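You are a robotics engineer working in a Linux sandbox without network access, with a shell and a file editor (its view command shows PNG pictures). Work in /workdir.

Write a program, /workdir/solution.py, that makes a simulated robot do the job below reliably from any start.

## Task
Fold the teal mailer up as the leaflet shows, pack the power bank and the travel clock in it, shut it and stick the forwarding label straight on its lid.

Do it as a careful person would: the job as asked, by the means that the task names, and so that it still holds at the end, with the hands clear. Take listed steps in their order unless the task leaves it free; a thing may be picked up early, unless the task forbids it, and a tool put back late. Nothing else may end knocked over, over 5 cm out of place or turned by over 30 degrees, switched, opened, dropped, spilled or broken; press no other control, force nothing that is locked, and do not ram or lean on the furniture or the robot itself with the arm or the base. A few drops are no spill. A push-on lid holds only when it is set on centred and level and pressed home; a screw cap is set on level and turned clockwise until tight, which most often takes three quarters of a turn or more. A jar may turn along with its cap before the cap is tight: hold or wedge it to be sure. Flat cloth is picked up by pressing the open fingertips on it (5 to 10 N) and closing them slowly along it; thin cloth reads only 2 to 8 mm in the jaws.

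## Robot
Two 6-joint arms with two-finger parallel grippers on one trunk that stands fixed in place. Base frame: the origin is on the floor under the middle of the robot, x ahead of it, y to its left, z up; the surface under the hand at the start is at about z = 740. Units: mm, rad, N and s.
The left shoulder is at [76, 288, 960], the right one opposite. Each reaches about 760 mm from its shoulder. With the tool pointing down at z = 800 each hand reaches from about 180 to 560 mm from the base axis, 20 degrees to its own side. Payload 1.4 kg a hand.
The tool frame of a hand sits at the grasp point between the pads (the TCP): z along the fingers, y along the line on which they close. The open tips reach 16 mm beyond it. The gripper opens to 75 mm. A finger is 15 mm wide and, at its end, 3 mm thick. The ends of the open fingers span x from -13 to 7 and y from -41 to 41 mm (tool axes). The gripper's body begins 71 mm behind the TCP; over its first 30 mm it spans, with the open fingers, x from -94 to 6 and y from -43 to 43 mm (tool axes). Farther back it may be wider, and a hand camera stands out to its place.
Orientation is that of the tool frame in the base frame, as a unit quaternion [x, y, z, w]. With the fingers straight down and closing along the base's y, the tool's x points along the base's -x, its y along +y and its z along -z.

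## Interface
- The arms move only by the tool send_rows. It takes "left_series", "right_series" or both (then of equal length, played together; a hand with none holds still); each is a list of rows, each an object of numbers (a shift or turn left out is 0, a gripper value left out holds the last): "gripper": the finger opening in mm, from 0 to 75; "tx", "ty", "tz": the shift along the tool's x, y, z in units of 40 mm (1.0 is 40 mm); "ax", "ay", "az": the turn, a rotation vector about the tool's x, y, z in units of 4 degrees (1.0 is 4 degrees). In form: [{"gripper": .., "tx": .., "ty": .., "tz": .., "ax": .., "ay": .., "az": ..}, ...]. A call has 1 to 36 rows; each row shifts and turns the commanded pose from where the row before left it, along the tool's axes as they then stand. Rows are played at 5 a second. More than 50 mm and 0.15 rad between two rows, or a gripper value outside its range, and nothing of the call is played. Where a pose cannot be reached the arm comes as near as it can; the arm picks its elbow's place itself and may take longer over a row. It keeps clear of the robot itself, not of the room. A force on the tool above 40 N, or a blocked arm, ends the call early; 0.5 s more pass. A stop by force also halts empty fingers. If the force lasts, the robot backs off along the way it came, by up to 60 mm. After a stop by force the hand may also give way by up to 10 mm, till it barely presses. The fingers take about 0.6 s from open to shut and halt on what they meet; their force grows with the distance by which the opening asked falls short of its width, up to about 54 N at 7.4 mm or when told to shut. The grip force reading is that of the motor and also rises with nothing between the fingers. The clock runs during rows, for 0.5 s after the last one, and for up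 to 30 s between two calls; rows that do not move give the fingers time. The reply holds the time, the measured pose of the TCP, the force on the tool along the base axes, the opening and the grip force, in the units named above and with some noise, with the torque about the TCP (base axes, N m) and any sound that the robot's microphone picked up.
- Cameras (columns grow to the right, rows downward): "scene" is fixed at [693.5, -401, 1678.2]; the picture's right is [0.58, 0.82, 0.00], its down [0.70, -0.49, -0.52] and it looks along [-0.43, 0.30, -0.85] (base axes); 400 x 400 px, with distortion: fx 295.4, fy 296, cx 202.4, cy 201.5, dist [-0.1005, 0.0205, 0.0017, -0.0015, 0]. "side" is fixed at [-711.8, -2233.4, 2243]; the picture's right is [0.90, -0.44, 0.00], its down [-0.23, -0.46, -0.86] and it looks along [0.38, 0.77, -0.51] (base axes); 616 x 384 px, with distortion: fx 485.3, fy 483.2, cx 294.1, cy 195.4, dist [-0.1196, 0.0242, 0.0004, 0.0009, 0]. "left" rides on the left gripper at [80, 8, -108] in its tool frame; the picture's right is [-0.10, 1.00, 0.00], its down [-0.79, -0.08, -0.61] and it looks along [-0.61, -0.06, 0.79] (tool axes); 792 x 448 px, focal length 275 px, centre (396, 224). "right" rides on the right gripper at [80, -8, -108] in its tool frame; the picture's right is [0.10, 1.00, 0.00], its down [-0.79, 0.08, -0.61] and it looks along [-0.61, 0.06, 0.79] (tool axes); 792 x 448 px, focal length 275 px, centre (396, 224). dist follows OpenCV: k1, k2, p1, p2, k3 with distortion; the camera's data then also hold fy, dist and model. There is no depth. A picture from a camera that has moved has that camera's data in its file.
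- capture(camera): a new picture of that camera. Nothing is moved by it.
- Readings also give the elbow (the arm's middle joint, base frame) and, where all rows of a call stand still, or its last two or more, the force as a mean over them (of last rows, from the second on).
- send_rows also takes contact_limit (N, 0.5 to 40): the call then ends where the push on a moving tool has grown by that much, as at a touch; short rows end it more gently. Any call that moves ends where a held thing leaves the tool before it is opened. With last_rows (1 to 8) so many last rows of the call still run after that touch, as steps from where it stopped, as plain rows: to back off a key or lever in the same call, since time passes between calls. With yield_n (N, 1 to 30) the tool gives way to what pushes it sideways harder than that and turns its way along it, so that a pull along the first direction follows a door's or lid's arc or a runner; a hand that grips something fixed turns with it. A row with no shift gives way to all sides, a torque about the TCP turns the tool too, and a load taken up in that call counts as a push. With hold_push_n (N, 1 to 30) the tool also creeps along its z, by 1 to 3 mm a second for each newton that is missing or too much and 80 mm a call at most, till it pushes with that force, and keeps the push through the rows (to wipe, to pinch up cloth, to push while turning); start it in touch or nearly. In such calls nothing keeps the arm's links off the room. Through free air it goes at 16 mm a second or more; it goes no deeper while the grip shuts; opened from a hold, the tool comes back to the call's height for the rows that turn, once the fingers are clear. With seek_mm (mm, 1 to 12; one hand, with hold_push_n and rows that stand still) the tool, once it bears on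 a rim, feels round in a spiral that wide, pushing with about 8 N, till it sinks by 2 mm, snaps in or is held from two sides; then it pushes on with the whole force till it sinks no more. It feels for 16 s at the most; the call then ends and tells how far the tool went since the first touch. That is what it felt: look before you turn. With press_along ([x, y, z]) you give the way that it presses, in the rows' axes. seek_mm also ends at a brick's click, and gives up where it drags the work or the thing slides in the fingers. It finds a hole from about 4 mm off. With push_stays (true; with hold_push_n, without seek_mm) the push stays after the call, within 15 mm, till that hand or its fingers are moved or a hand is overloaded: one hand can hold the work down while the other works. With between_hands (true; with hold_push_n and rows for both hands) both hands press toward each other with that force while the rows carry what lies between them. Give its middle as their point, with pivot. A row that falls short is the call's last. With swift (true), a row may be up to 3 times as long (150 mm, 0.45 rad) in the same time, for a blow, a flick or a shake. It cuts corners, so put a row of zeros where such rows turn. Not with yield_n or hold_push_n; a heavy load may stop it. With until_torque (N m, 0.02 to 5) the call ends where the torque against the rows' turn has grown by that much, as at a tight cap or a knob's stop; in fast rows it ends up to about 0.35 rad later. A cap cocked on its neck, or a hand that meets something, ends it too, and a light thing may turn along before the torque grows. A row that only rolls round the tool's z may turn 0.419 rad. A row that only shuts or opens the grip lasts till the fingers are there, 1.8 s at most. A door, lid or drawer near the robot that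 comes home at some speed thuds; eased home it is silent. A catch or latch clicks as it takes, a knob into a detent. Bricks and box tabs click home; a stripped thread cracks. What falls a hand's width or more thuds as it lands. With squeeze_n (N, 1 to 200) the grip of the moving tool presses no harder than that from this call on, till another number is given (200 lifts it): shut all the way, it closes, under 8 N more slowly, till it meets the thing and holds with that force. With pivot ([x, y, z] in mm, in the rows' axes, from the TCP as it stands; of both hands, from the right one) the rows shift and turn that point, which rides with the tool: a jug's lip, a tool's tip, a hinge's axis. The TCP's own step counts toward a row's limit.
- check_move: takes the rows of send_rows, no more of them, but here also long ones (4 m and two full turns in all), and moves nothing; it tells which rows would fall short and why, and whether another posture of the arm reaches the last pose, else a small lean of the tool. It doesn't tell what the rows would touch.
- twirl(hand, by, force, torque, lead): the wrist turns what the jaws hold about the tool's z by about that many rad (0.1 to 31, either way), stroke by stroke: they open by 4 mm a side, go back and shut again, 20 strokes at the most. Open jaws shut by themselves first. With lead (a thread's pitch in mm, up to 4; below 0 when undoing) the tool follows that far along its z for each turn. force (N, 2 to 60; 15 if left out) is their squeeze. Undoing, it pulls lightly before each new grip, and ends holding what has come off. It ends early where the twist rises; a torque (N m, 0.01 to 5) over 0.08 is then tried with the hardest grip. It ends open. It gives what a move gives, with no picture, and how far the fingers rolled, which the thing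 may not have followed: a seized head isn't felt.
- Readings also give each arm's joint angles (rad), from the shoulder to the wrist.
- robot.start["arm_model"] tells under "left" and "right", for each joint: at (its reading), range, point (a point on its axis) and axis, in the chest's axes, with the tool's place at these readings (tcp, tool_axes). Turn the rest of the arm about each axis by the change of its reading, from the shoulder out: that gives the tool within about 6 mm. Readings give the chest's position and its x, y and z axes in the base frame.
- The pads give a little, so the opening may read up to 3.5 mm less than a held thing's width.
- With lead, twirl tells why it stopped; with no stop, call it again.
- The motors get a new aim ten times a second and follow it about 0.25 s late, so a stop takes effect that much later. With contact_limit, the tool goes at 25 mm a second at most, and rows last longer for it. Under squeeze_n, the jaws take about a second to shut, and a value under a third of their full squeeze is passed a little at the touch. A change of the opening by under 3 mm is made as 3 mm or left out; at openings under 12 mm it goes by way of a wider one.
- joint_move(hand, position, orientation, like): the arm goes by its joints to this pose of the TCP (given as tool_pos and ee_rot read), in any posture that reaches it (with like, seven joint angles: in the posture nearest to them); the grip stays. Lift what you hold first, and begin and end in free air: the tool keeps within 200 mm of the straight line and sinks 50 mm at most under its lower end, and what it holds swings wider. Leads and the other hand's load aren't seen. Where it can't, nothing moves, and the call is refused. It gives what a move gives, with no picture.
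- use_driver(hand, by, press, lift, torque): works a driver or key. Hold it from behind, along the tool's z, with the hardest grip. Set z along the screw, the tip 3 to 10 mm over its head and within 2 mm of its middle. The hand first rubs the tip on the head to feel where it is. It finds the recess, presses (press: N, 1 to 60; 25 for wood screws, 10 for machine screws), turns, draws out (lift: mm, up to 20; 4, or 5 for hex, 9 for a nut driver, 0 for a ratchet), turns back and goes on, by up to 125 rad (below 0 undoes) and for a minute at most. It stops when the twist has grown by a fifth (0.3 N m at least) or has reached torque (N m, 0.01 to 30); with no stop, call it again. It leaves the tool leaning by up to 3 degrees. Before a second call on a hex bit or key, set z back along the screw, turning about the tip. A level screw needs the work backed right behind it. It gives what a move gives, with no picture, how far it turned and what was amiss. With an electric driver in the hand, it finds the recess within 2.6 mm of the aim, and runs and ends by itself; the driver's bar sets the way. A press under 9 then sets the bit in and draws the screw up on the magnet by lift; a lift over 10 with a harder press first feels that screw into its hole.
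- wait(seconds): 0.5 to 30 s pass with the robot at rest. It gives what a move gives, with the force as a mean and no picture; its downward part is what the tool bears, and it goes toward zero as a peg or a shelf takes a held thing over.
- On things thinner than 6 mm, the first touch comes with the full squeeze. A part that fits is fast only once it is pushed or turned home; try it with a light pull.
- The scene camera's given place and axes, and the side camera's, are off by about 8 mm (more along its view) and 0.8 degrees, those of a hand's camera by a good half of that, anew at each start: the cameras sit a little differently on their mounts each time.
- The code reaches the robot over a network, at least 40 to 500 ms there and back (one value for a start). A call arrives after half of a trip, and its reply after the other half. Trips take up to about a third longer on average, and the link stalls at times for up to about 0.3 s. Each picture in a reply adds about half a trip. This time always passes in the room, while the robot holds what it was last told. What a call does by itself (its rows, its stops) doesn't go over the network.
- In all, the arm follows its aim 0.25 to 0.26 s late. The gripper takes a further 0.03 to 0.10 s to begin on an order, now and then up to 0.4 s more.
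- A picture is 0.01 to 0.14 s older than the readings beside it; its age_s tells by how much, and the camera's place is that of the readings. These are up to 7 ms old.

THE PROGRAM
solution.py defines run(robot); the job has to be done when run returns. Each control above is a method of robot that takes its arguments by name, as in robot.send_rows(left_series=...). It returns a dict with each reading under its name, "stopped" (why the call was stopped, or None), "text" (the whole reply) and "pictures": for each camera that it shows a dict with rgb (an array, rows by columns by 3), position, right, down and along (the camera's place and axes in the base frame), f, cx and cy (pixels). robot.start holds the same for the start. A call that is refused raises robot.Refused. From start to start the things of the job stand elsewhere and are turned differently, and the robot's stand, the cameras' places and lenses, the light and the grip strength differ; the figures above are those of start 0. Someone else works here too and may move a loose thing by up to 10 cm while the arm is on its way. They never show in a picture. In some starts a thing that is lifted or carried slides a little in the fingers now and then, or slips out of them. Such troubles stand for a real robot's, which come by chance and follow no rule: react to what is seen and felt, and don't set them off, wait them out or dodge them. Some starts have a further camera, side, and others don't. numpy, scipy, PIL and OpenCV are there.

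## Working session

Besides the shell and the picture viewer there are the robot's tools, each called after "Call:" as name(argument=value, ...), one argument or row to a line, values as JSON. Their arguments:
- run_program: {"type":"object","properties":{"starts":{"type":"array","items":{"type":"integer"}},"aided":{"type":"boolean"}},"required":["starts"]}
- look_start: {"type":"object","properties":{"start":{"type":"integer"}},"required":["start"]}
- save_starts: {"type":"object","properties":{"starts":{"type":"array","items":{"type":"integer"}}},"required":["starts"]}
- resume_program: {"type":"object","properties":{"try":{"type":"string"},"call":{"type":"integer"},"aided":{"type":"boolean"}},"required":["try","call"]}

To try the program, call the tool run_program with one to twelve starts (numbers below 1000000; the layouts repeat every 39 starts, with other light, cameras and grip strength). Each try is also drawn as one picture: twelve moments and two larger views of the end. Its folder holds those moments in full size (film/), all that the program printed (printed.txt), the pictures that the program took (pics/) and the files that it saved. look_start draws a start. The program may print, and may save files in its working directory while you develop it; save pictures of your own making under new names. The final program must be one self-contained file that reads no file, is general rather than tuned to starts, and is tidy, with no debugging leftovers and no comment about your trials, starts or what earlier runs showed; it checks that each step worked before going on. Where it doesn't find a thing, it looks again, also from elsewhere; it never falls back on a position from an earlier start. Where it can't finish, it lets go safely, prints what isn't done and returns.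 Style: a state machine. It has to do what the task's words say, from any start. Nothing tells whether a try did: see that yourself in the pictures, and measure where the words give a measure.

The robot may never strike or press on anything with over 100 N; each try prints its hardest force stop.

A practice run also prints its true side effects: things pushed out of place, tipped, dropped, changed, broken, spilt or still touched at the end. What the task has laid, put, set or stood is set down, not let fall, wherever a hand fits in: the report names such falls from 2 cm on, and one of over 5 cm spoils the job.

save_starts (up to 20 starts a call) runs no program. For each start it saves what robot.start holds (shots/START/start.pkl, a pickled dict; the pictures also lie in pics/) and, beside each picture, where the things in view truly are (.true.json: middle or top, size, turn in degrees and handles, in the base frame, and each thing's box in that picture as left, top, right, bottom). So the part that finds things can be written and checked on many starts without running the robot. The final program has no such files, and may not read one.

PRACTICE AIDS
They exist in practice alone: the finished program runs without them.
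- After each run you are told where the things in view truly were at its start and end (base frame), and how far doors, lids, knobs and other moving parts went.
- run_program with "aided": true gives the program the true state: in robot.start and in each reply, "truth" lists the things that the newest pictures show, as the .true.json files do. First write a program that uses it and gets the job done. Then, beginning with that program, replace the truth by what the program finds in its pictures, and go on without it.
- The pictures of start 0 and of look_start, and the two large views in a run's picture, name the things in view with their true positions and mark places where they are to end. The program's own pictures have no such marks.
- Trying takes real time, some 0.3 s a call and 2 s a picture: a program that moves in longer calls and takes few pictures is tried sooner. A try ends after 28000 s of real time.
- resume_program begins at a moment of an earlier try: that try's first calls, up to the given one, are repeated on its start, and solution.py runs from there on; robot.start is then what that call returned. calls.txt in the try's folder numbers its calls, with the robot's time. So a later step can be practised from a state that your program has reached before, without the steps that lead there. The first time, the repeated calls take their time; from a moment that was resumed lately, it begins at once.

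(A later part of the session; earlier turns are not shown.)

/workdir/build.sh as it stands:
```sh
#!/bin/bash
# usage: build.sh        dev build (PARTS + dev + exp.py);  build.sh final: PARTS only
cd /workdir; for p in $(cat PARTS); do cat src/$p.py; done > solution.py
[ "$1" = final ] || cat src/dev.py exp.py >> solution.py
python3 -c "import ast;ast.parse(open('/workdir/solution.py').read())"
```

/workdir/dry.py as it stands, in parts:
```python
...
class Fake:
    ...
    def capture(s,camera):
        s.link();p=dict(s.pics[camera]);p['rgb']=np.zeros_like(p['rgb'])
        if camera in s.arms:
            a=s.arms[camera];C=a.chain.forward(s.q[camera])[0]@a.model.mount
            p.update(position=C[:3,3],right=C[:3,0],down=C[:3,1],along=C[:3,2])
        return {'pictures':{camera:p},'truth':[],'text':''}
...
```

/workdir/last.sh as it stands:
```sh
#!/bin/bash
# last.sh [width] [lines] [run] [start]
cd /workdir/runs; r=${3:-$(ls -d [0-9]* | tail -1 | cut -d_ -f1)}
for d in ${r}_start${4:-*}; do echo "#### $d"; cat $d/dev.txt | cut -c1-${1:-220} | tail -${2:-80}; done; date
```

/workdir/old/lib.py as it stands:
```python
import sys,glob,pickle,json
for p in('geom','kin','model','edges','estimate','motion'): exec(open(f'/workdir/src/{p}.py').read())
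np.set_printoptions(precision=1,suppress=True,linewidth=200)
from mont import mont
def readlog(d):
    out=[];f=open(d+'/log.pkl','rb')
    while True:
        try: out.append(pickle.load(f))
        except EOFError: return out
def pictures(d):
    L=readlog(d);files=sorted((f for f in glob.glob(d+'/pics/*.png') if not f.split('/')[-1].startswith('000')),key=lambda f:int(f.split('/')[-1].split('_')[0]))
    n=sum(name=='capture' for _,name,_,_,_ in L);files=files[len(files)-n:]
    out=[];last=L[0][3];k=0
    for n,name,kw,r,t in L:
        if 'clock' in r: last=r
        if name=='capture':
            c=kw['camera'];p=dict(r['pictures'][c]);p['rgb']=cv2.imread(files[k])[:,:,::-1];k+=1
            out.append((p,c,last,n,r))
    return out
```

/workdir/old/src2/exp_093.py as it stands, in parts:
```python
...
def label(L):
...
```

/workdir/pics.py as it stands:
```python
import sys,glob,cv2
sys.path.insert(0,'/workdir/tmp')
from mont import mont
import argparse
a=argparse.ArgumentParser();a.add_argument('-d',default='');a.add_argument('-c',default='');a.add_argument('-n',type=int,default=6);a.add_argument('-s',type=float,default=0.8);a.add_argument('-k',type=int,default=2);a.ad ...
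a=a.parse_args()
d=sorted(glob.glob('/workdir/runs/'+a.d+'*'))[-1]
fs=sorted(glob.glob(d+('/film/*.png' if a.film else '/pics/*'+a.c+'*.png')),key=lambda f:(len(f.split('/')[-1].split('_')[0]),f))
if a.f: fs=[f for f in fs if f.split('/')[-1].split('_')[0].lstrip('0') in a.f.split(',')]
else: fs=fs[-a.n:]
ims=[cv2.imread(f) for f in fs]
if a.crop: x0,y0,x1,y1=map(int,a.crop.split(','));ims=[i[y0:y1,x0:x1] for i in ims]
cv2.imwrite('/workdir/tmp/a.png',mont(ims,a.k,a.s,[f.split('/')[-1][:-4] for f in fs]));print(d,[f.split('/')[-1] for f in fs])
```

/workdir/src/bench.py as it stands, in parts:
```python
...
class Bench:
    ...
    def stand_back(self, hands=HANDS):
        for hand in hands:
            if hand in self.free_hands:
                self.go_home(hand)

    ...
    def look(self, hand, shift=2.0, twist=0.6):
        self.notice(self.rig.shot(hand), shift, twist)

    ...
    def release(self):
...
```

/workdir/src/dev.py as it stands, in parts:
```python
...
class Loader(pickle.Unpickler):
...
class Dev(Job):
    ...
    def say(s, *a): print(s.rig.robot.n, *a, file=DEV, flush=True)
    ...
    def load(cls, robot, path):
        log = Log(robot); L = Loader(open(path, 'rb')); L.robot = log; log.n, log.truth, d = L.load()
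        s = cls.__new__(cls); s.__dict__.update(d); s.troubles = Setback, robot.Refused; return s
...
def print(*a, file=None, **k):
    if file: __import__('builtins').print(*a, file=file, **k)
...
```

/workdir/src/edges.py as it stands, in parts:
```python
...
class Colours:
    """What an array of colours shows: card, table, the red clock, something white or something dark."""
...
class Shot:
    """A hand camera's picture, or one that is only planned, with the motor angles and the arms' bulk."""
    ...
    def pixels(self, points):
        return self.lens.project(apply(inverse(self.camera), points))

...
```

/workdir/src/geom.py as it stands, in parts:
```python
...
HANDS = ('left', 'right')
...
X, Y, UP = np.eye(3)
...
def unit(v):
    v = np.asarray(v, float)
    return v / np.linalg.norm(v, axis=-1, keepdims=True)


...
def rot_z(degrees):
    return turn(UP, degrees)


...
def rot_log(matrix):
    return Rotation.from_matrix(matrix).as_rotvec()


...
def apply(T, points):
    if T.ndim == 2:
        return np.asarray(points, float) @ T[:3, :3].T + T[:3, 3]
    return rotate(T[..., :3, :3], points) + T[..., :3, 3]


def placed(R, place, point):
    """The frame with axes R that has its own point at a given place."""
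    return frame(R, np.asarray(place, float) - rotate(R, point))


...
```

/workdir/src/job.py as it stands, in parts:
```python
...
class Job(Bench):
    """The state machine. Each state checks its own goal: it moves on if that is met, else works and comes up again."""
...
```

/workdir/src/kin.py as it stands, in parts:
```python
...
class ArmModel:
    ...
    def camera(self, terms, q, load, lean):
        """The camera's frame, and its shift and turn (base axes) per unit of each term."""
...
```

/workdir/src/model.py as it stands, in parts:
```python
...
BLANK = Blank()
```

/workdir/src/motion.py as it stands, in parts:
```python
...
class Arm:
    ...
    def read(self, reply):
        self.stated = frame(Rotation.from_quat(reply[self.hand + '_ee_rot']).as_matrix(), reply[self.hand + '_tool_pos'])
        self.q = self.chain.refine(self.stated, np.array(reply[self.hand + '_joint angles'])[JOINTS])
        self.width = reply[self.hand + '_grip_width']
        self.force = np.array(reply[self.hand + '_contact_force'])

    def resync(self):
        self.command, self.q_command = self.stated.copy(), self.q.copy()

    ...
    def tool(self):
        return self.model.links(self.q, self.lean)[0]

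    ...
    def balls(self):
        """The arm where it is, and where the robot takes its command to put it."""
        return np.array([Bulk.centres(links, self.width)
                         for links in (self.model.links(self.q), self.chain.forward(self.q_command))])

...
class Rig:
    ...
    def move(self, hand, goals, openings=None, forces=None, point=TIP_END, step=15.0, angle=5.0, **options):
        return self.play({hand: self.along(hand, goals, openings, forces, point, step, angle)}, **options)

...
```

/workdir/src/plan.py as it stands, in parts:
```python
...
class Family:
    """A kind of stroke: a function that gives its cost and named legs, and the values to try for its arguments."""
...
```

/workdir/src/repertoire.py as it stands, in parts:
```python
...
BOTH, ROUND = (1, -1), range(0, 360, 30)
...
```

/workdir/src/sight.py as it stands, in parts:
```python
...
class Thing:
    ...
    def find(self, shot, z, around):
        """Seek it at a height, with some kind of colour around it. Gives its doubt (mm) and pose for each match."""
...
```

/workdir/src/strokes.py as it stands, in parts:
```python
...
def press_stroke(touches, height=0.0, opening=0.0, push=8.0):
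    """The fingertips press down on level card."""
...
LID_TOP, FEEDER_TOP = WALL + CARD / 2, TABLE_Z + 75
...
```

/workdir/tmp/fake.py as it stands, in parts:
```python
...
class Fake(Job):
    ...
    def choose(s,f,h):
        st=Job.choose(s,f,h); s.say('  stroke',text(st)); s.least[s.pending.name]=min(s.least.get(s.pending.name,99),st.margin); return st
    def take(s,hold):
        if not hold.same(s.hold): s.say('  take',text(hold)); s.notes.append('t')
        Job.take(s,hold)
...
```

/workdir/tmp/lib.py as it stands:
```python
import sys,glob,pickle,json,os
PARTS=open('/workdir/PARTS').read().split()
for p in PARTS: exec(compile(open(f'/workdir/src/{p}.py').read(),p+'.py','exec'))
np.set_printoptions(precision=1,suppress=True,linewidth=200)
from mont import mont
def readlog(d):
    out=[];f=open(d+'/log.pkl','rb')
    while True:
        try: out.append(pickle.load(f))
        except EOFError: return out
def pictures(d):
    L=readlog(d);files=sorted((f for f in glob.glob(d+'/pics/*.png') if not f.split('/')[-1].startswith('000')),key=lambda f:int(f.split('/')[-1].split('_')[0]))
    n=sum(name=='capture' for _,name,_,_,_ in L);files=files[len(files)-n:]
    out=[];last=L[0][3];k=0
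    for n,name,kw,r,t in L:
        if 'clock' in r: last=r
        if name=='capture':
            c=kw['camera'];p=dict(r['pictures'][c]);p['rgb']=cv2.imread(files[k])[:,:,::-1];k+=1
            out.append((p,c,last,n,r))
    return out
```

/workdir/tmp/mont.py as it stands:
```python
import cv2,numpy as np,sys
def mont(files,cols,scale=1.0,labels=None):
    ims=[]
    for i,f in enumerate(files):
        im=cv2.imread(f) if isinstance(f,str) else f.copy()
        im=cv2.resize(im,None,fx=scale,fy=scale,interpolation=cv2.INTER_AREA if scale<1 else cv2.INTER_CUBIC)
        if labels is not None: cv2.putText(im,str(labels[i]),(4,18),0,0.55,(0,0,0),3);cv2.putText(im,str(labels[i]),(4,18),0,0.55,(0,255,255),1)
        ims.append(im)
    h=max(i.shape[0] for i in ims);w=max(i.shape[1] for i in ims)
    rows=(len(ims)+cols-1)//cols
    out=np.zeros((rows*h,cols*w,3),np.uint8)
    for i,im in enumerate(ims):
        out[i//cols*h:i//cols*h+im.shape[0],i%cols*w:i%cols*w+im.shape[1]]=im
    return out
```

```bash
cd /workdir; sed -n '200,206p;231,240p' old/src2/dev.py; grep -l "drag(" runs/*/solution.py | tr '\n' ' '; python3 pics.py -d 097 -c left -n 30 -s .4 -k 4
```

```text
    def drag(L, w, x, y, yaw):
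        """carry the box by the flap just bitten"""
        p = L.belief.mean[L.belief.PLACE]; a = p[[0, 1, 5]].copy(); b = np.array([x, y, a[2] + wrap(yaw - a[2])]); grip = w.legs['shut'].poses[-1]; goals = []
        for t in np.linspace(0, 1, 7)[1:]:
            p[[0, 1, 5]] = a + t * (b - a); goals.append(L.belief.box() @ grip)
        L.rig.move(w.hand, goals, step=12, angle=4, rest=2); L.rig.settle(w.hand, goals[-1]); L.state('dragged', w.hand, ['scene'])

    def carry(L, x, y, yaw, hands=HANDS, keep=False, sides=(1, -1), alongs=(-40, 0, 40), leans=(-15, 0, 15, 30)):
        fam = Family(clamp_stroke('front'), side=sides, lean=leans, along=alongs); target = frame(rot_z(yaw), (x, y, 741.4)); best = None
        for st in L.planner.strokes([fam], L.belief.box(), L.belief.shape, hands, count=20):
            a = st.score; L.planner.rate(st, target)
            if best is None or min(a, st.score) > best[0]: best = min(a, st.score), st
        L.say('carry', best[1].hand, best[1].values, best[0]); L.clamp(best[1]); L.shift(x, y, yaw)
        if not keep: L.unclamp()
        return best[1].hand


runs/046_start34/solution.py runs/047_start34/solution.py runs/048_start34/solution.py runs/049_start34/solution.py runs/050_start34/solution.py runs/051_start34/solution.py runs/052_start34/solution.py runs/053_start34/solution.py runs/054_start34/solution.py runs/055_start34/solution.py runs/056_start34/solution.py runs/057_start34/solution.py runs/058_start34/solution.py runs/059_start34/solution.py runs/060_start34/solution.py runs/061_start34/solution.py runs/062_start34/solution.py runs/063_start34/solution.py runs/064_start34/solution.py runs/065_start34/solution.py runs/066_start34/solution.py runs/067_start34/solution.py runs/068_start34/solution.py runs/069_start34/solution.py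 runs/070_start34/solution.py runs/071_start34/solution.py runs/072_start34/solution.py runs/073_start34/solution.py runs/074_start34/solution.py runs/075_start34/solution.py runs/076_start34/solution.py runs/077_start34/solution.py runs/078_start34/solution.py runs/079_start34/solution.py runs/080_start34/solution.py runs/081_start34/solution.py runs/082_start34/solution.py runs/083_start34/solution.py runs/084_start34/solution.py runs/085_start34/solution.py runs/086_start34/solution.py runs/087_start34/solution.py runs/088_start34/solution.py runs/089_start34/solution.py runs/090_start34/solution.py runs/091_start34/solution.py runs/092_start34/solution.py runs/093_start39/solution.py runs/093_start48/solution.py runs/093_start51/solution.py runs/093_start68/solution.py /workdir/runs/097_start3 ['000_left.png', '002_left.png', '006_left.png', '009_left.png', '015_left.png', '019_left.png', '022_left.png', '025_left.png', '029_left.png', '052_left.png', '055_left.png', '057_left.png', '061_left.png', '064_left.png', '090_left.png', '098_left.png', '100_left.png']
```

View /workdir/tmp/a.png

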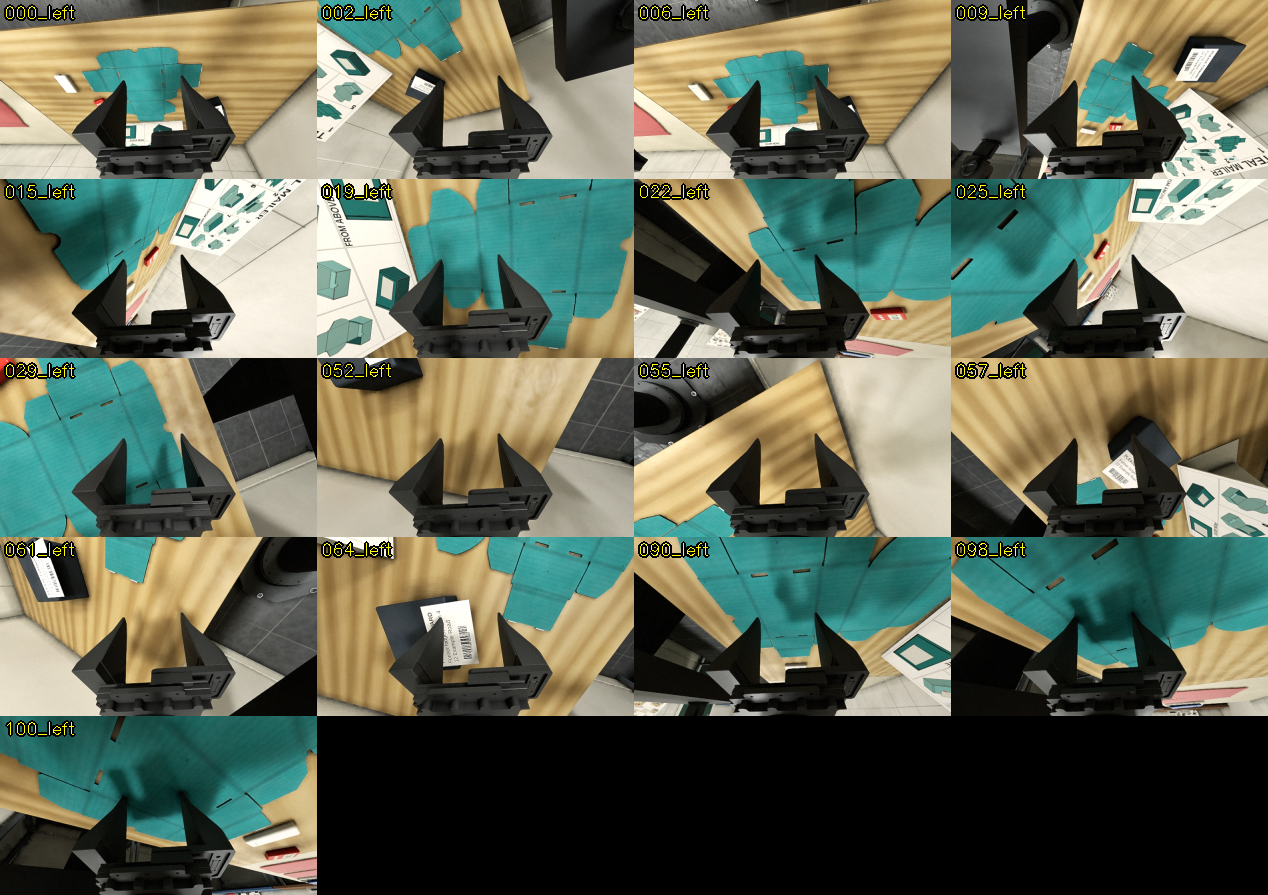

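```bash
cd /workdir; cd tmp; python3 - <<'EOF'
from lib import *
L=readlog('/workdir/runs/097_start3')
for n,name,kw,r,t in L:
    if 72<=n<=79 and name=='send_rows':
        print(n,len(kw['left_series']),r['left_tool_pos'],r['left_contact_force'],r['left_torque'],r['left_grip_width'])
EOF
```

```text
72 3 [463.4, 101.6, 768.9] [3.9, -1.0, -0.7] [0.06, -0.02, 0.02] 75.1
73 3 [464.9, 100.2, 768.8] [0.7, 0.6, -2.1] [0.04, -0.04, -0.04] 75.1
74 5 [462.1, 104.4, 757.4] [-3.7, 1.7, 8.7] [-0.04, -0.27, -0.05] 74.8
76 9 [432.6, 39.8, 757.8] [-0.8, 4.4, 6.2] [-0.04, -0.14, 0.11] 75.1
78 13 [412.0, 22.8, 758.1] [5.8, -2.5, 3.0] [0.05, -0.06, 0.03] 75.1
```

```bash
cd /workdir; cat > exp.py <<'EOF'
RESUME='/workdir/runs/097_start3/ck_47.pkl'
def trial(j):
    log=j.rig.robot; h='left'; arm=j.arms[h]
    def truth():
        log.capture(camera='scene'); m=log.now['teal mailer']; return np.array([*m['centre'][:2],m['yaw']])
    def test(st,push,shift,twist,mu,step=6):
        leg=st.legs['press']; T0=arm.tool; p0=apply(T0,leg.point); a=truth()
        base=placed(j.anchor[:3,:3],(*p0[:2],apply(j.anchor,leg.point)[2]),leg.point)
        j.rig.move(h,[base]*2,None,-push*UP,leg.point,rest=1)
        goal=placed(rot_z(twist)@base[:3,:3],apply(base,leg.point)+(*shift,0),leg.point)
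        f=-push*UP+(mu*push*unit((*shift,0)) if any(shift) else 0)
        j.rig.move(h,[base,goal],None,f,leg.point,step=step,angle=3,rest=2); F=arm.force.copy()
        e=apply(arm.tool,leg.point)-apply(goal,leg.point); tilt=np.degrees(rot_log(arm.tool[:3,:3]@goal[:3,:3].T))
        j.anchor=goal; b=truth()
        j.say('push',push,'mu',mu,'cmd',shift,twist,'hand',(apply(arm.tool,leg.point)-p0),'lag',e,'tilt',tilt,'F',F,'blank',b-a)
    j.stand_back()
    st=j.choose([Family(press_stroke(BLANK.names,opening=0,push=5),x=[0],y=[0],facing=ROUND,lean=[10])],h); j.take(st)
    test(st,4,(0,50),0,0); test(st,8,(-50,0),0,.5); test(st,8,(0,-50),0,.5); test(st,14,(0,50),0,.5)
    j.release(); j.look(h,30,5)
    st=j.choose([Family(press_stroke(BLANK.names,opening=75,push=5),x=[0],y=[0],facing=ROUND,lean=[0])],h); j.take(st)
    test(st,6,(0,0),20,0); test(st,12,(0,0),-20,0); test(st,12,(0,-40),-15,.5); test(st,18,(0,0),20,0)
EOF
./build.sh
```

```text
(no output)
```

Call:
resume_program(
  try="097_start3",
  call=47,
  aided=true,
)

```text
start 3: the program ran to its end; ended at 218 s after 48 calls; force stops 0; side effects: parcel is still touched; picture: runs/098_start3/film.png
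truly, at the start (base frame, mm): teal mailer middle [458.0, 48.0, 741.0], turned -90.0 degrees; power bank middle [457.0, -260.0, 748.0], turned -92.0 degrees; teal mailer inside top [462.0, 48.0, 743.0], turned -90.0 degrees; travel clock middle [588.0, -161.0, 749.0], turned -71.0 degrees; forwarding label middle [588.0, 305.0, 815.0], turned -66.0 degrees; teal mailer left front ear middle [371.0, 157.0, 741.0], turned to -0.0 degrees (shut 90.0, open 0.0); teal mailer front wall middle [371.0, 47.0, 741.0], turned to 0.0 degrees (shut 90.0, open 0.0); teal mailer left outer wall middle [457.0, 168.0, 741.0], turned to -0.0 degrees (shut 90.0, open 0.0); teal mailer left wall top middle [457.0, 203.0, 741.0], turned to -0.0 degrees (shut 90.0, open 0.0); teal mailer left inner wall middle [457.0, 237.0, 741.0], turned to 0.0 degrees (shut 90.0, open 0.0); teal mailer right front ear middle [373.0, -63.0, 741.0], turned to -0.0 degrees (shut 90.0, open 0.0); teal mailer left back ear middle [544.0, 159.0, 741.0], turned to 0.0 degrees (shut 90.0, open 0.0); teal mailer right outer wall middle [459.0, -72.0, 741.0], turned to -0.0 degrees (shut 90.0, open 0.0); teal mailer back wall middle [546.0, 49.0, 741.0], turned to -0.0 degrees (shut 90.0, open 0.0); teal mailer right wall top middle [460.0, -107.0, 741.0], turned to -0.0 degrees (shut 90.0, open 0.0); teal mailer right back ear middle [546.0, -61.0, 741.0], turned to -0.0 degrees (shut 90.0, open 0.0)
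truly, at the end (base frame, mm): teal mailer middle [437.0, 27.0, 741.0], turned -95.0 degrees; power bank middle [457.0, -260.0, 748.0], turned -92.0 degrees; teal mailer inside top [441.0, 27.0, 743.0], turned -95.0 degrees; travel clock middle [588.0, -161.0, 749.0], turned -71.0 degrees; forwarding label middle [588.0, 305.0, 815.0], turned -66.0 degrees; teal mailer front wall middle [350.0, 34.0, 742.0], turned to 0.2 degrees (shut 90.0, open 0.0); teal mailer right outer wall middle [427.0, -92.0, 742.0], turned to 0.1 degrees (shut 90.0, open 0.0); teal mailer back wall middle [525.0, 20.0, 741.0], turned to 0.0 degrees (shut 90.0, open 0.0); teal mailer right front ear middle [342.0, -75.0, 742.0], turned to 0.0 degrees (shut 90.0, open 0.0); teal mailer right back ear middle [514.0, -89.0, 742.0], turned to 0.0 degrees (shut 90.0, open 0.0); teal mailer right wall top middle [424.0, -127.0, 742.0], turned to 0.0 degrees (shut 90.0, open 0.0); teal mailer left outer wall middle [447.0, 147.0, 742.0], turned to 0.1 degrees (shut 90.0, open 0.0); teal mailer left front ear middle [359.0, 144.0, 742.0], turned to 0.0 degrees (shut 90.0, open 0.0); teal mailer right inner wall middle [422.0, -161.0, 742.0], turned to -0.0 degrees (shut 90.0, open 0.0); teal mailer left back ear middle [532.0, 130.0, 742.0], turned to 0.0 degrees (shut 90.0, open 0.0); teal mailer lid middle [611.0, 13.0, 742.0], turned to -0.0 degrees (shut 90.0, open 0.0)
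truly, parts that move: teal mailer left front ear turns from 90 (shut) to 0 (open) degrees: -0 at the start, -0 to -0 on the way, 0 at the end; teal mailer front wall turns from 90 (shut) to 0 (open) degrees: 0 at the start, 0 to 0.2 on the way, 0.2 at the end; teal mailer left outer wall turns from 90 (shut) to 0 (open) degrees: -0 at the start, -0 to 0.2 on the way, 0.1 at the end; teal mailer left wall top turns from 90 (shut) to 0 (open) degrees: -0 at the start, -0.1 to -0 on the way, -0.1 at the end; teal mailer left inner wall turns from 90 (shut) to 0 (open) degrees: 0 at the start, 0 to 0 on the way, 0 at the end; teal mailer right front ear turns from 90 (shut) to 0 (open) degrees: -0 at the start, -0 to -0 on the way, 0 at the end; teal mailer left back ear turns from 90 (shut) to 0 (open) degrees: 0 at the start, 0 to 0 on the way, 0 at the end; teal mailer right outer wall turns from 90 (shut) to 0 (open) degrees: -0 at the start, -0 to 0.1 on the way, 0.1 at the end
```

```bash
cd /workdir; ./last.sh 240 50
```

```text
#### 098_start3
48  stroke l x=0 y=0 facing=60 lean=10 m=16
48  take l x=0 y=0 facing=60 lean=10 m=16
50   look l 179 0.98 [465.4  24.4 -92.7] d[  7. -24.  -3.]
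59 push 4 mu 0 cmd (0, 50) 0 hand [ 0.9 30.   0.7] lag [  0.9 -20.   -0.2] tilt [-3.5 -0.5 -1.3] F [ 3.9 -5.5  2.7] blank [ 0. 23. -1.]
63 push 8 mu 0.5 cmd (-50, 0) 0 hand [-35.7  -2.4  -0.4] lag [14.3 -2.4 -0.6] tilt [-0.7 -3.3 -0.3] F [ 6.7 -0.2  7.3] blank [-26.  -4.   0.]
67 push 8 mu 0.5 cmd (0, -50) 0 hand [ -4.2 -46.4  -0.6] lag [-4.2  3.6 -1.2] tilt [ 1.2  0.7 -0.4] F [-3.6  7.1  9. ] blank [ -3. -35.   2.]
71 push 14 mu 0.5 cmd (0, 50) 0 hand [ 7.8 39.1  0.2] lag [  7.8 -10.9  -1. ] tilt [-3.7 -0.9 -0. ] F [ 0.7 -7.3 13.9] blank [ 6. 28. -1.]
74   look l 175 0.98 [444.3  38.  -93.4] d[ 10. -22.  -3.]
74  stroke l x=0 y=0 facing=60 lean=0 m=17
74  take l x=0 y=0 facing=60 lean=0 m=17
76   look l 168 0.98 [442.2  37.6 -93.3] d[  8. -22.  -3.]
83 push 6 mu 0 cmd (0, 0) 20 hand [ -1.8 -11.   -0.5] lag [ -1.8 -11.   -0.9] tilt [-1.4  0.2 -1.5] F [-5.8  1.7  6.5] blank [2. 1. 0.]
87 push 12 mu 0 cmd (0, 0) -20 hand [-0.9 -0.7 -0.3] lag [-0.9 -0.7 -1.2] tilt [-0.6  0.4  1.5] F [ 0.6 -0.7 12. ] blank [0. 0. 0.]
91 push 12 mu 0.5 cmd (0, -40) -15 hand [ -0.8 -42.7  -0.4] lag [-0.8 -2.7 -1.6] tilt [-0.2 -0.2  0.8] F [-2.7  8.5 12.8] blank [  1. -34.  -5.]
95 push 18 mu 0 cmd (0, 0) 20 hand [-5.5 -8.3 -0.7] lag [-5.5 -8.3 -2.4] tilt [-0.8  0.8 -1.2] F [-5.7  2.  20.8] blank [0. 0. 0.]
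95 end cpu 3 clock 218
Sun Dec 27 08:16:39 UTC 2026
```

```bash
cd /workdir; cd tmp; cat > ck.py <<'EOF'
from lib import *
_d=os.getcwd(); os.chdir('/workdir/tmp'); exec(compile(open('/workdir/src/dev.py').read(),'dev.py','exec')); os.chdir(_d)
def loadck(run,call):
    d=glob.glob(f'/workdir/runs/{run}*')[0]; L=Loader(open(f'{d}/ck_{call}.pkl','rb')); L.robot=None; n,truth,dd=L.load()
    j=Job.__new__(Job); j.__dict__.update(dd); j.truth=truth; j.dir=d; return j
def shots_of(j,d=None,first=0,last=9999):
    out={}
    for p,c,r,n,rr in pictures(d or j.dir):
        if c in HANDS and first<=n<=last:
            for a in j.arms.values(): a.read(r); a.resync()
            s=Shot(j.arms[c],j.arms[c].q,[a.balls[0] for a in j.arms.values()],cv2.GaussianBlur(np.ascontiguousarray(p['rgb']),(0,0),.7)); s.truth={t['name']:t for t in rr.get('truth',[])}; out[n]=s
    return out
EOF
cat > d1.py <<'EOF'
from ck import *
j=loadck('097',47); S=shots_of(j); ims=[]
for n,s in S.items():
    if s.hand=='left' and n in (2,5,8,38,40,42,45,47):
        c=Colours(s.image); im=s.image.copy(); im[c.white]=(255,0,255); im[c.dark]=(0,0,255)
        px=s.pixels(np.array([600,280,815.])); print(n,px,unit(s.camera[:3,3]-(600,280,815))[2],j.label.find(s,FEEDER_TOP,'dark'))
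        x,y=np.clip(px,(110,110),(682,338)).astype(int); ims+= [s.image[y-110:y+110,x-110:x+110,::-1].copy(),im[y-110:y+110,x-110:x+110,::-1].copy()]
cv2.imwrite('a.png',mont(ims,6,1.0,[str(i//2) for i in range(len(ims))]))
EOF
python3 d1.py
```

```text
(no output)
```

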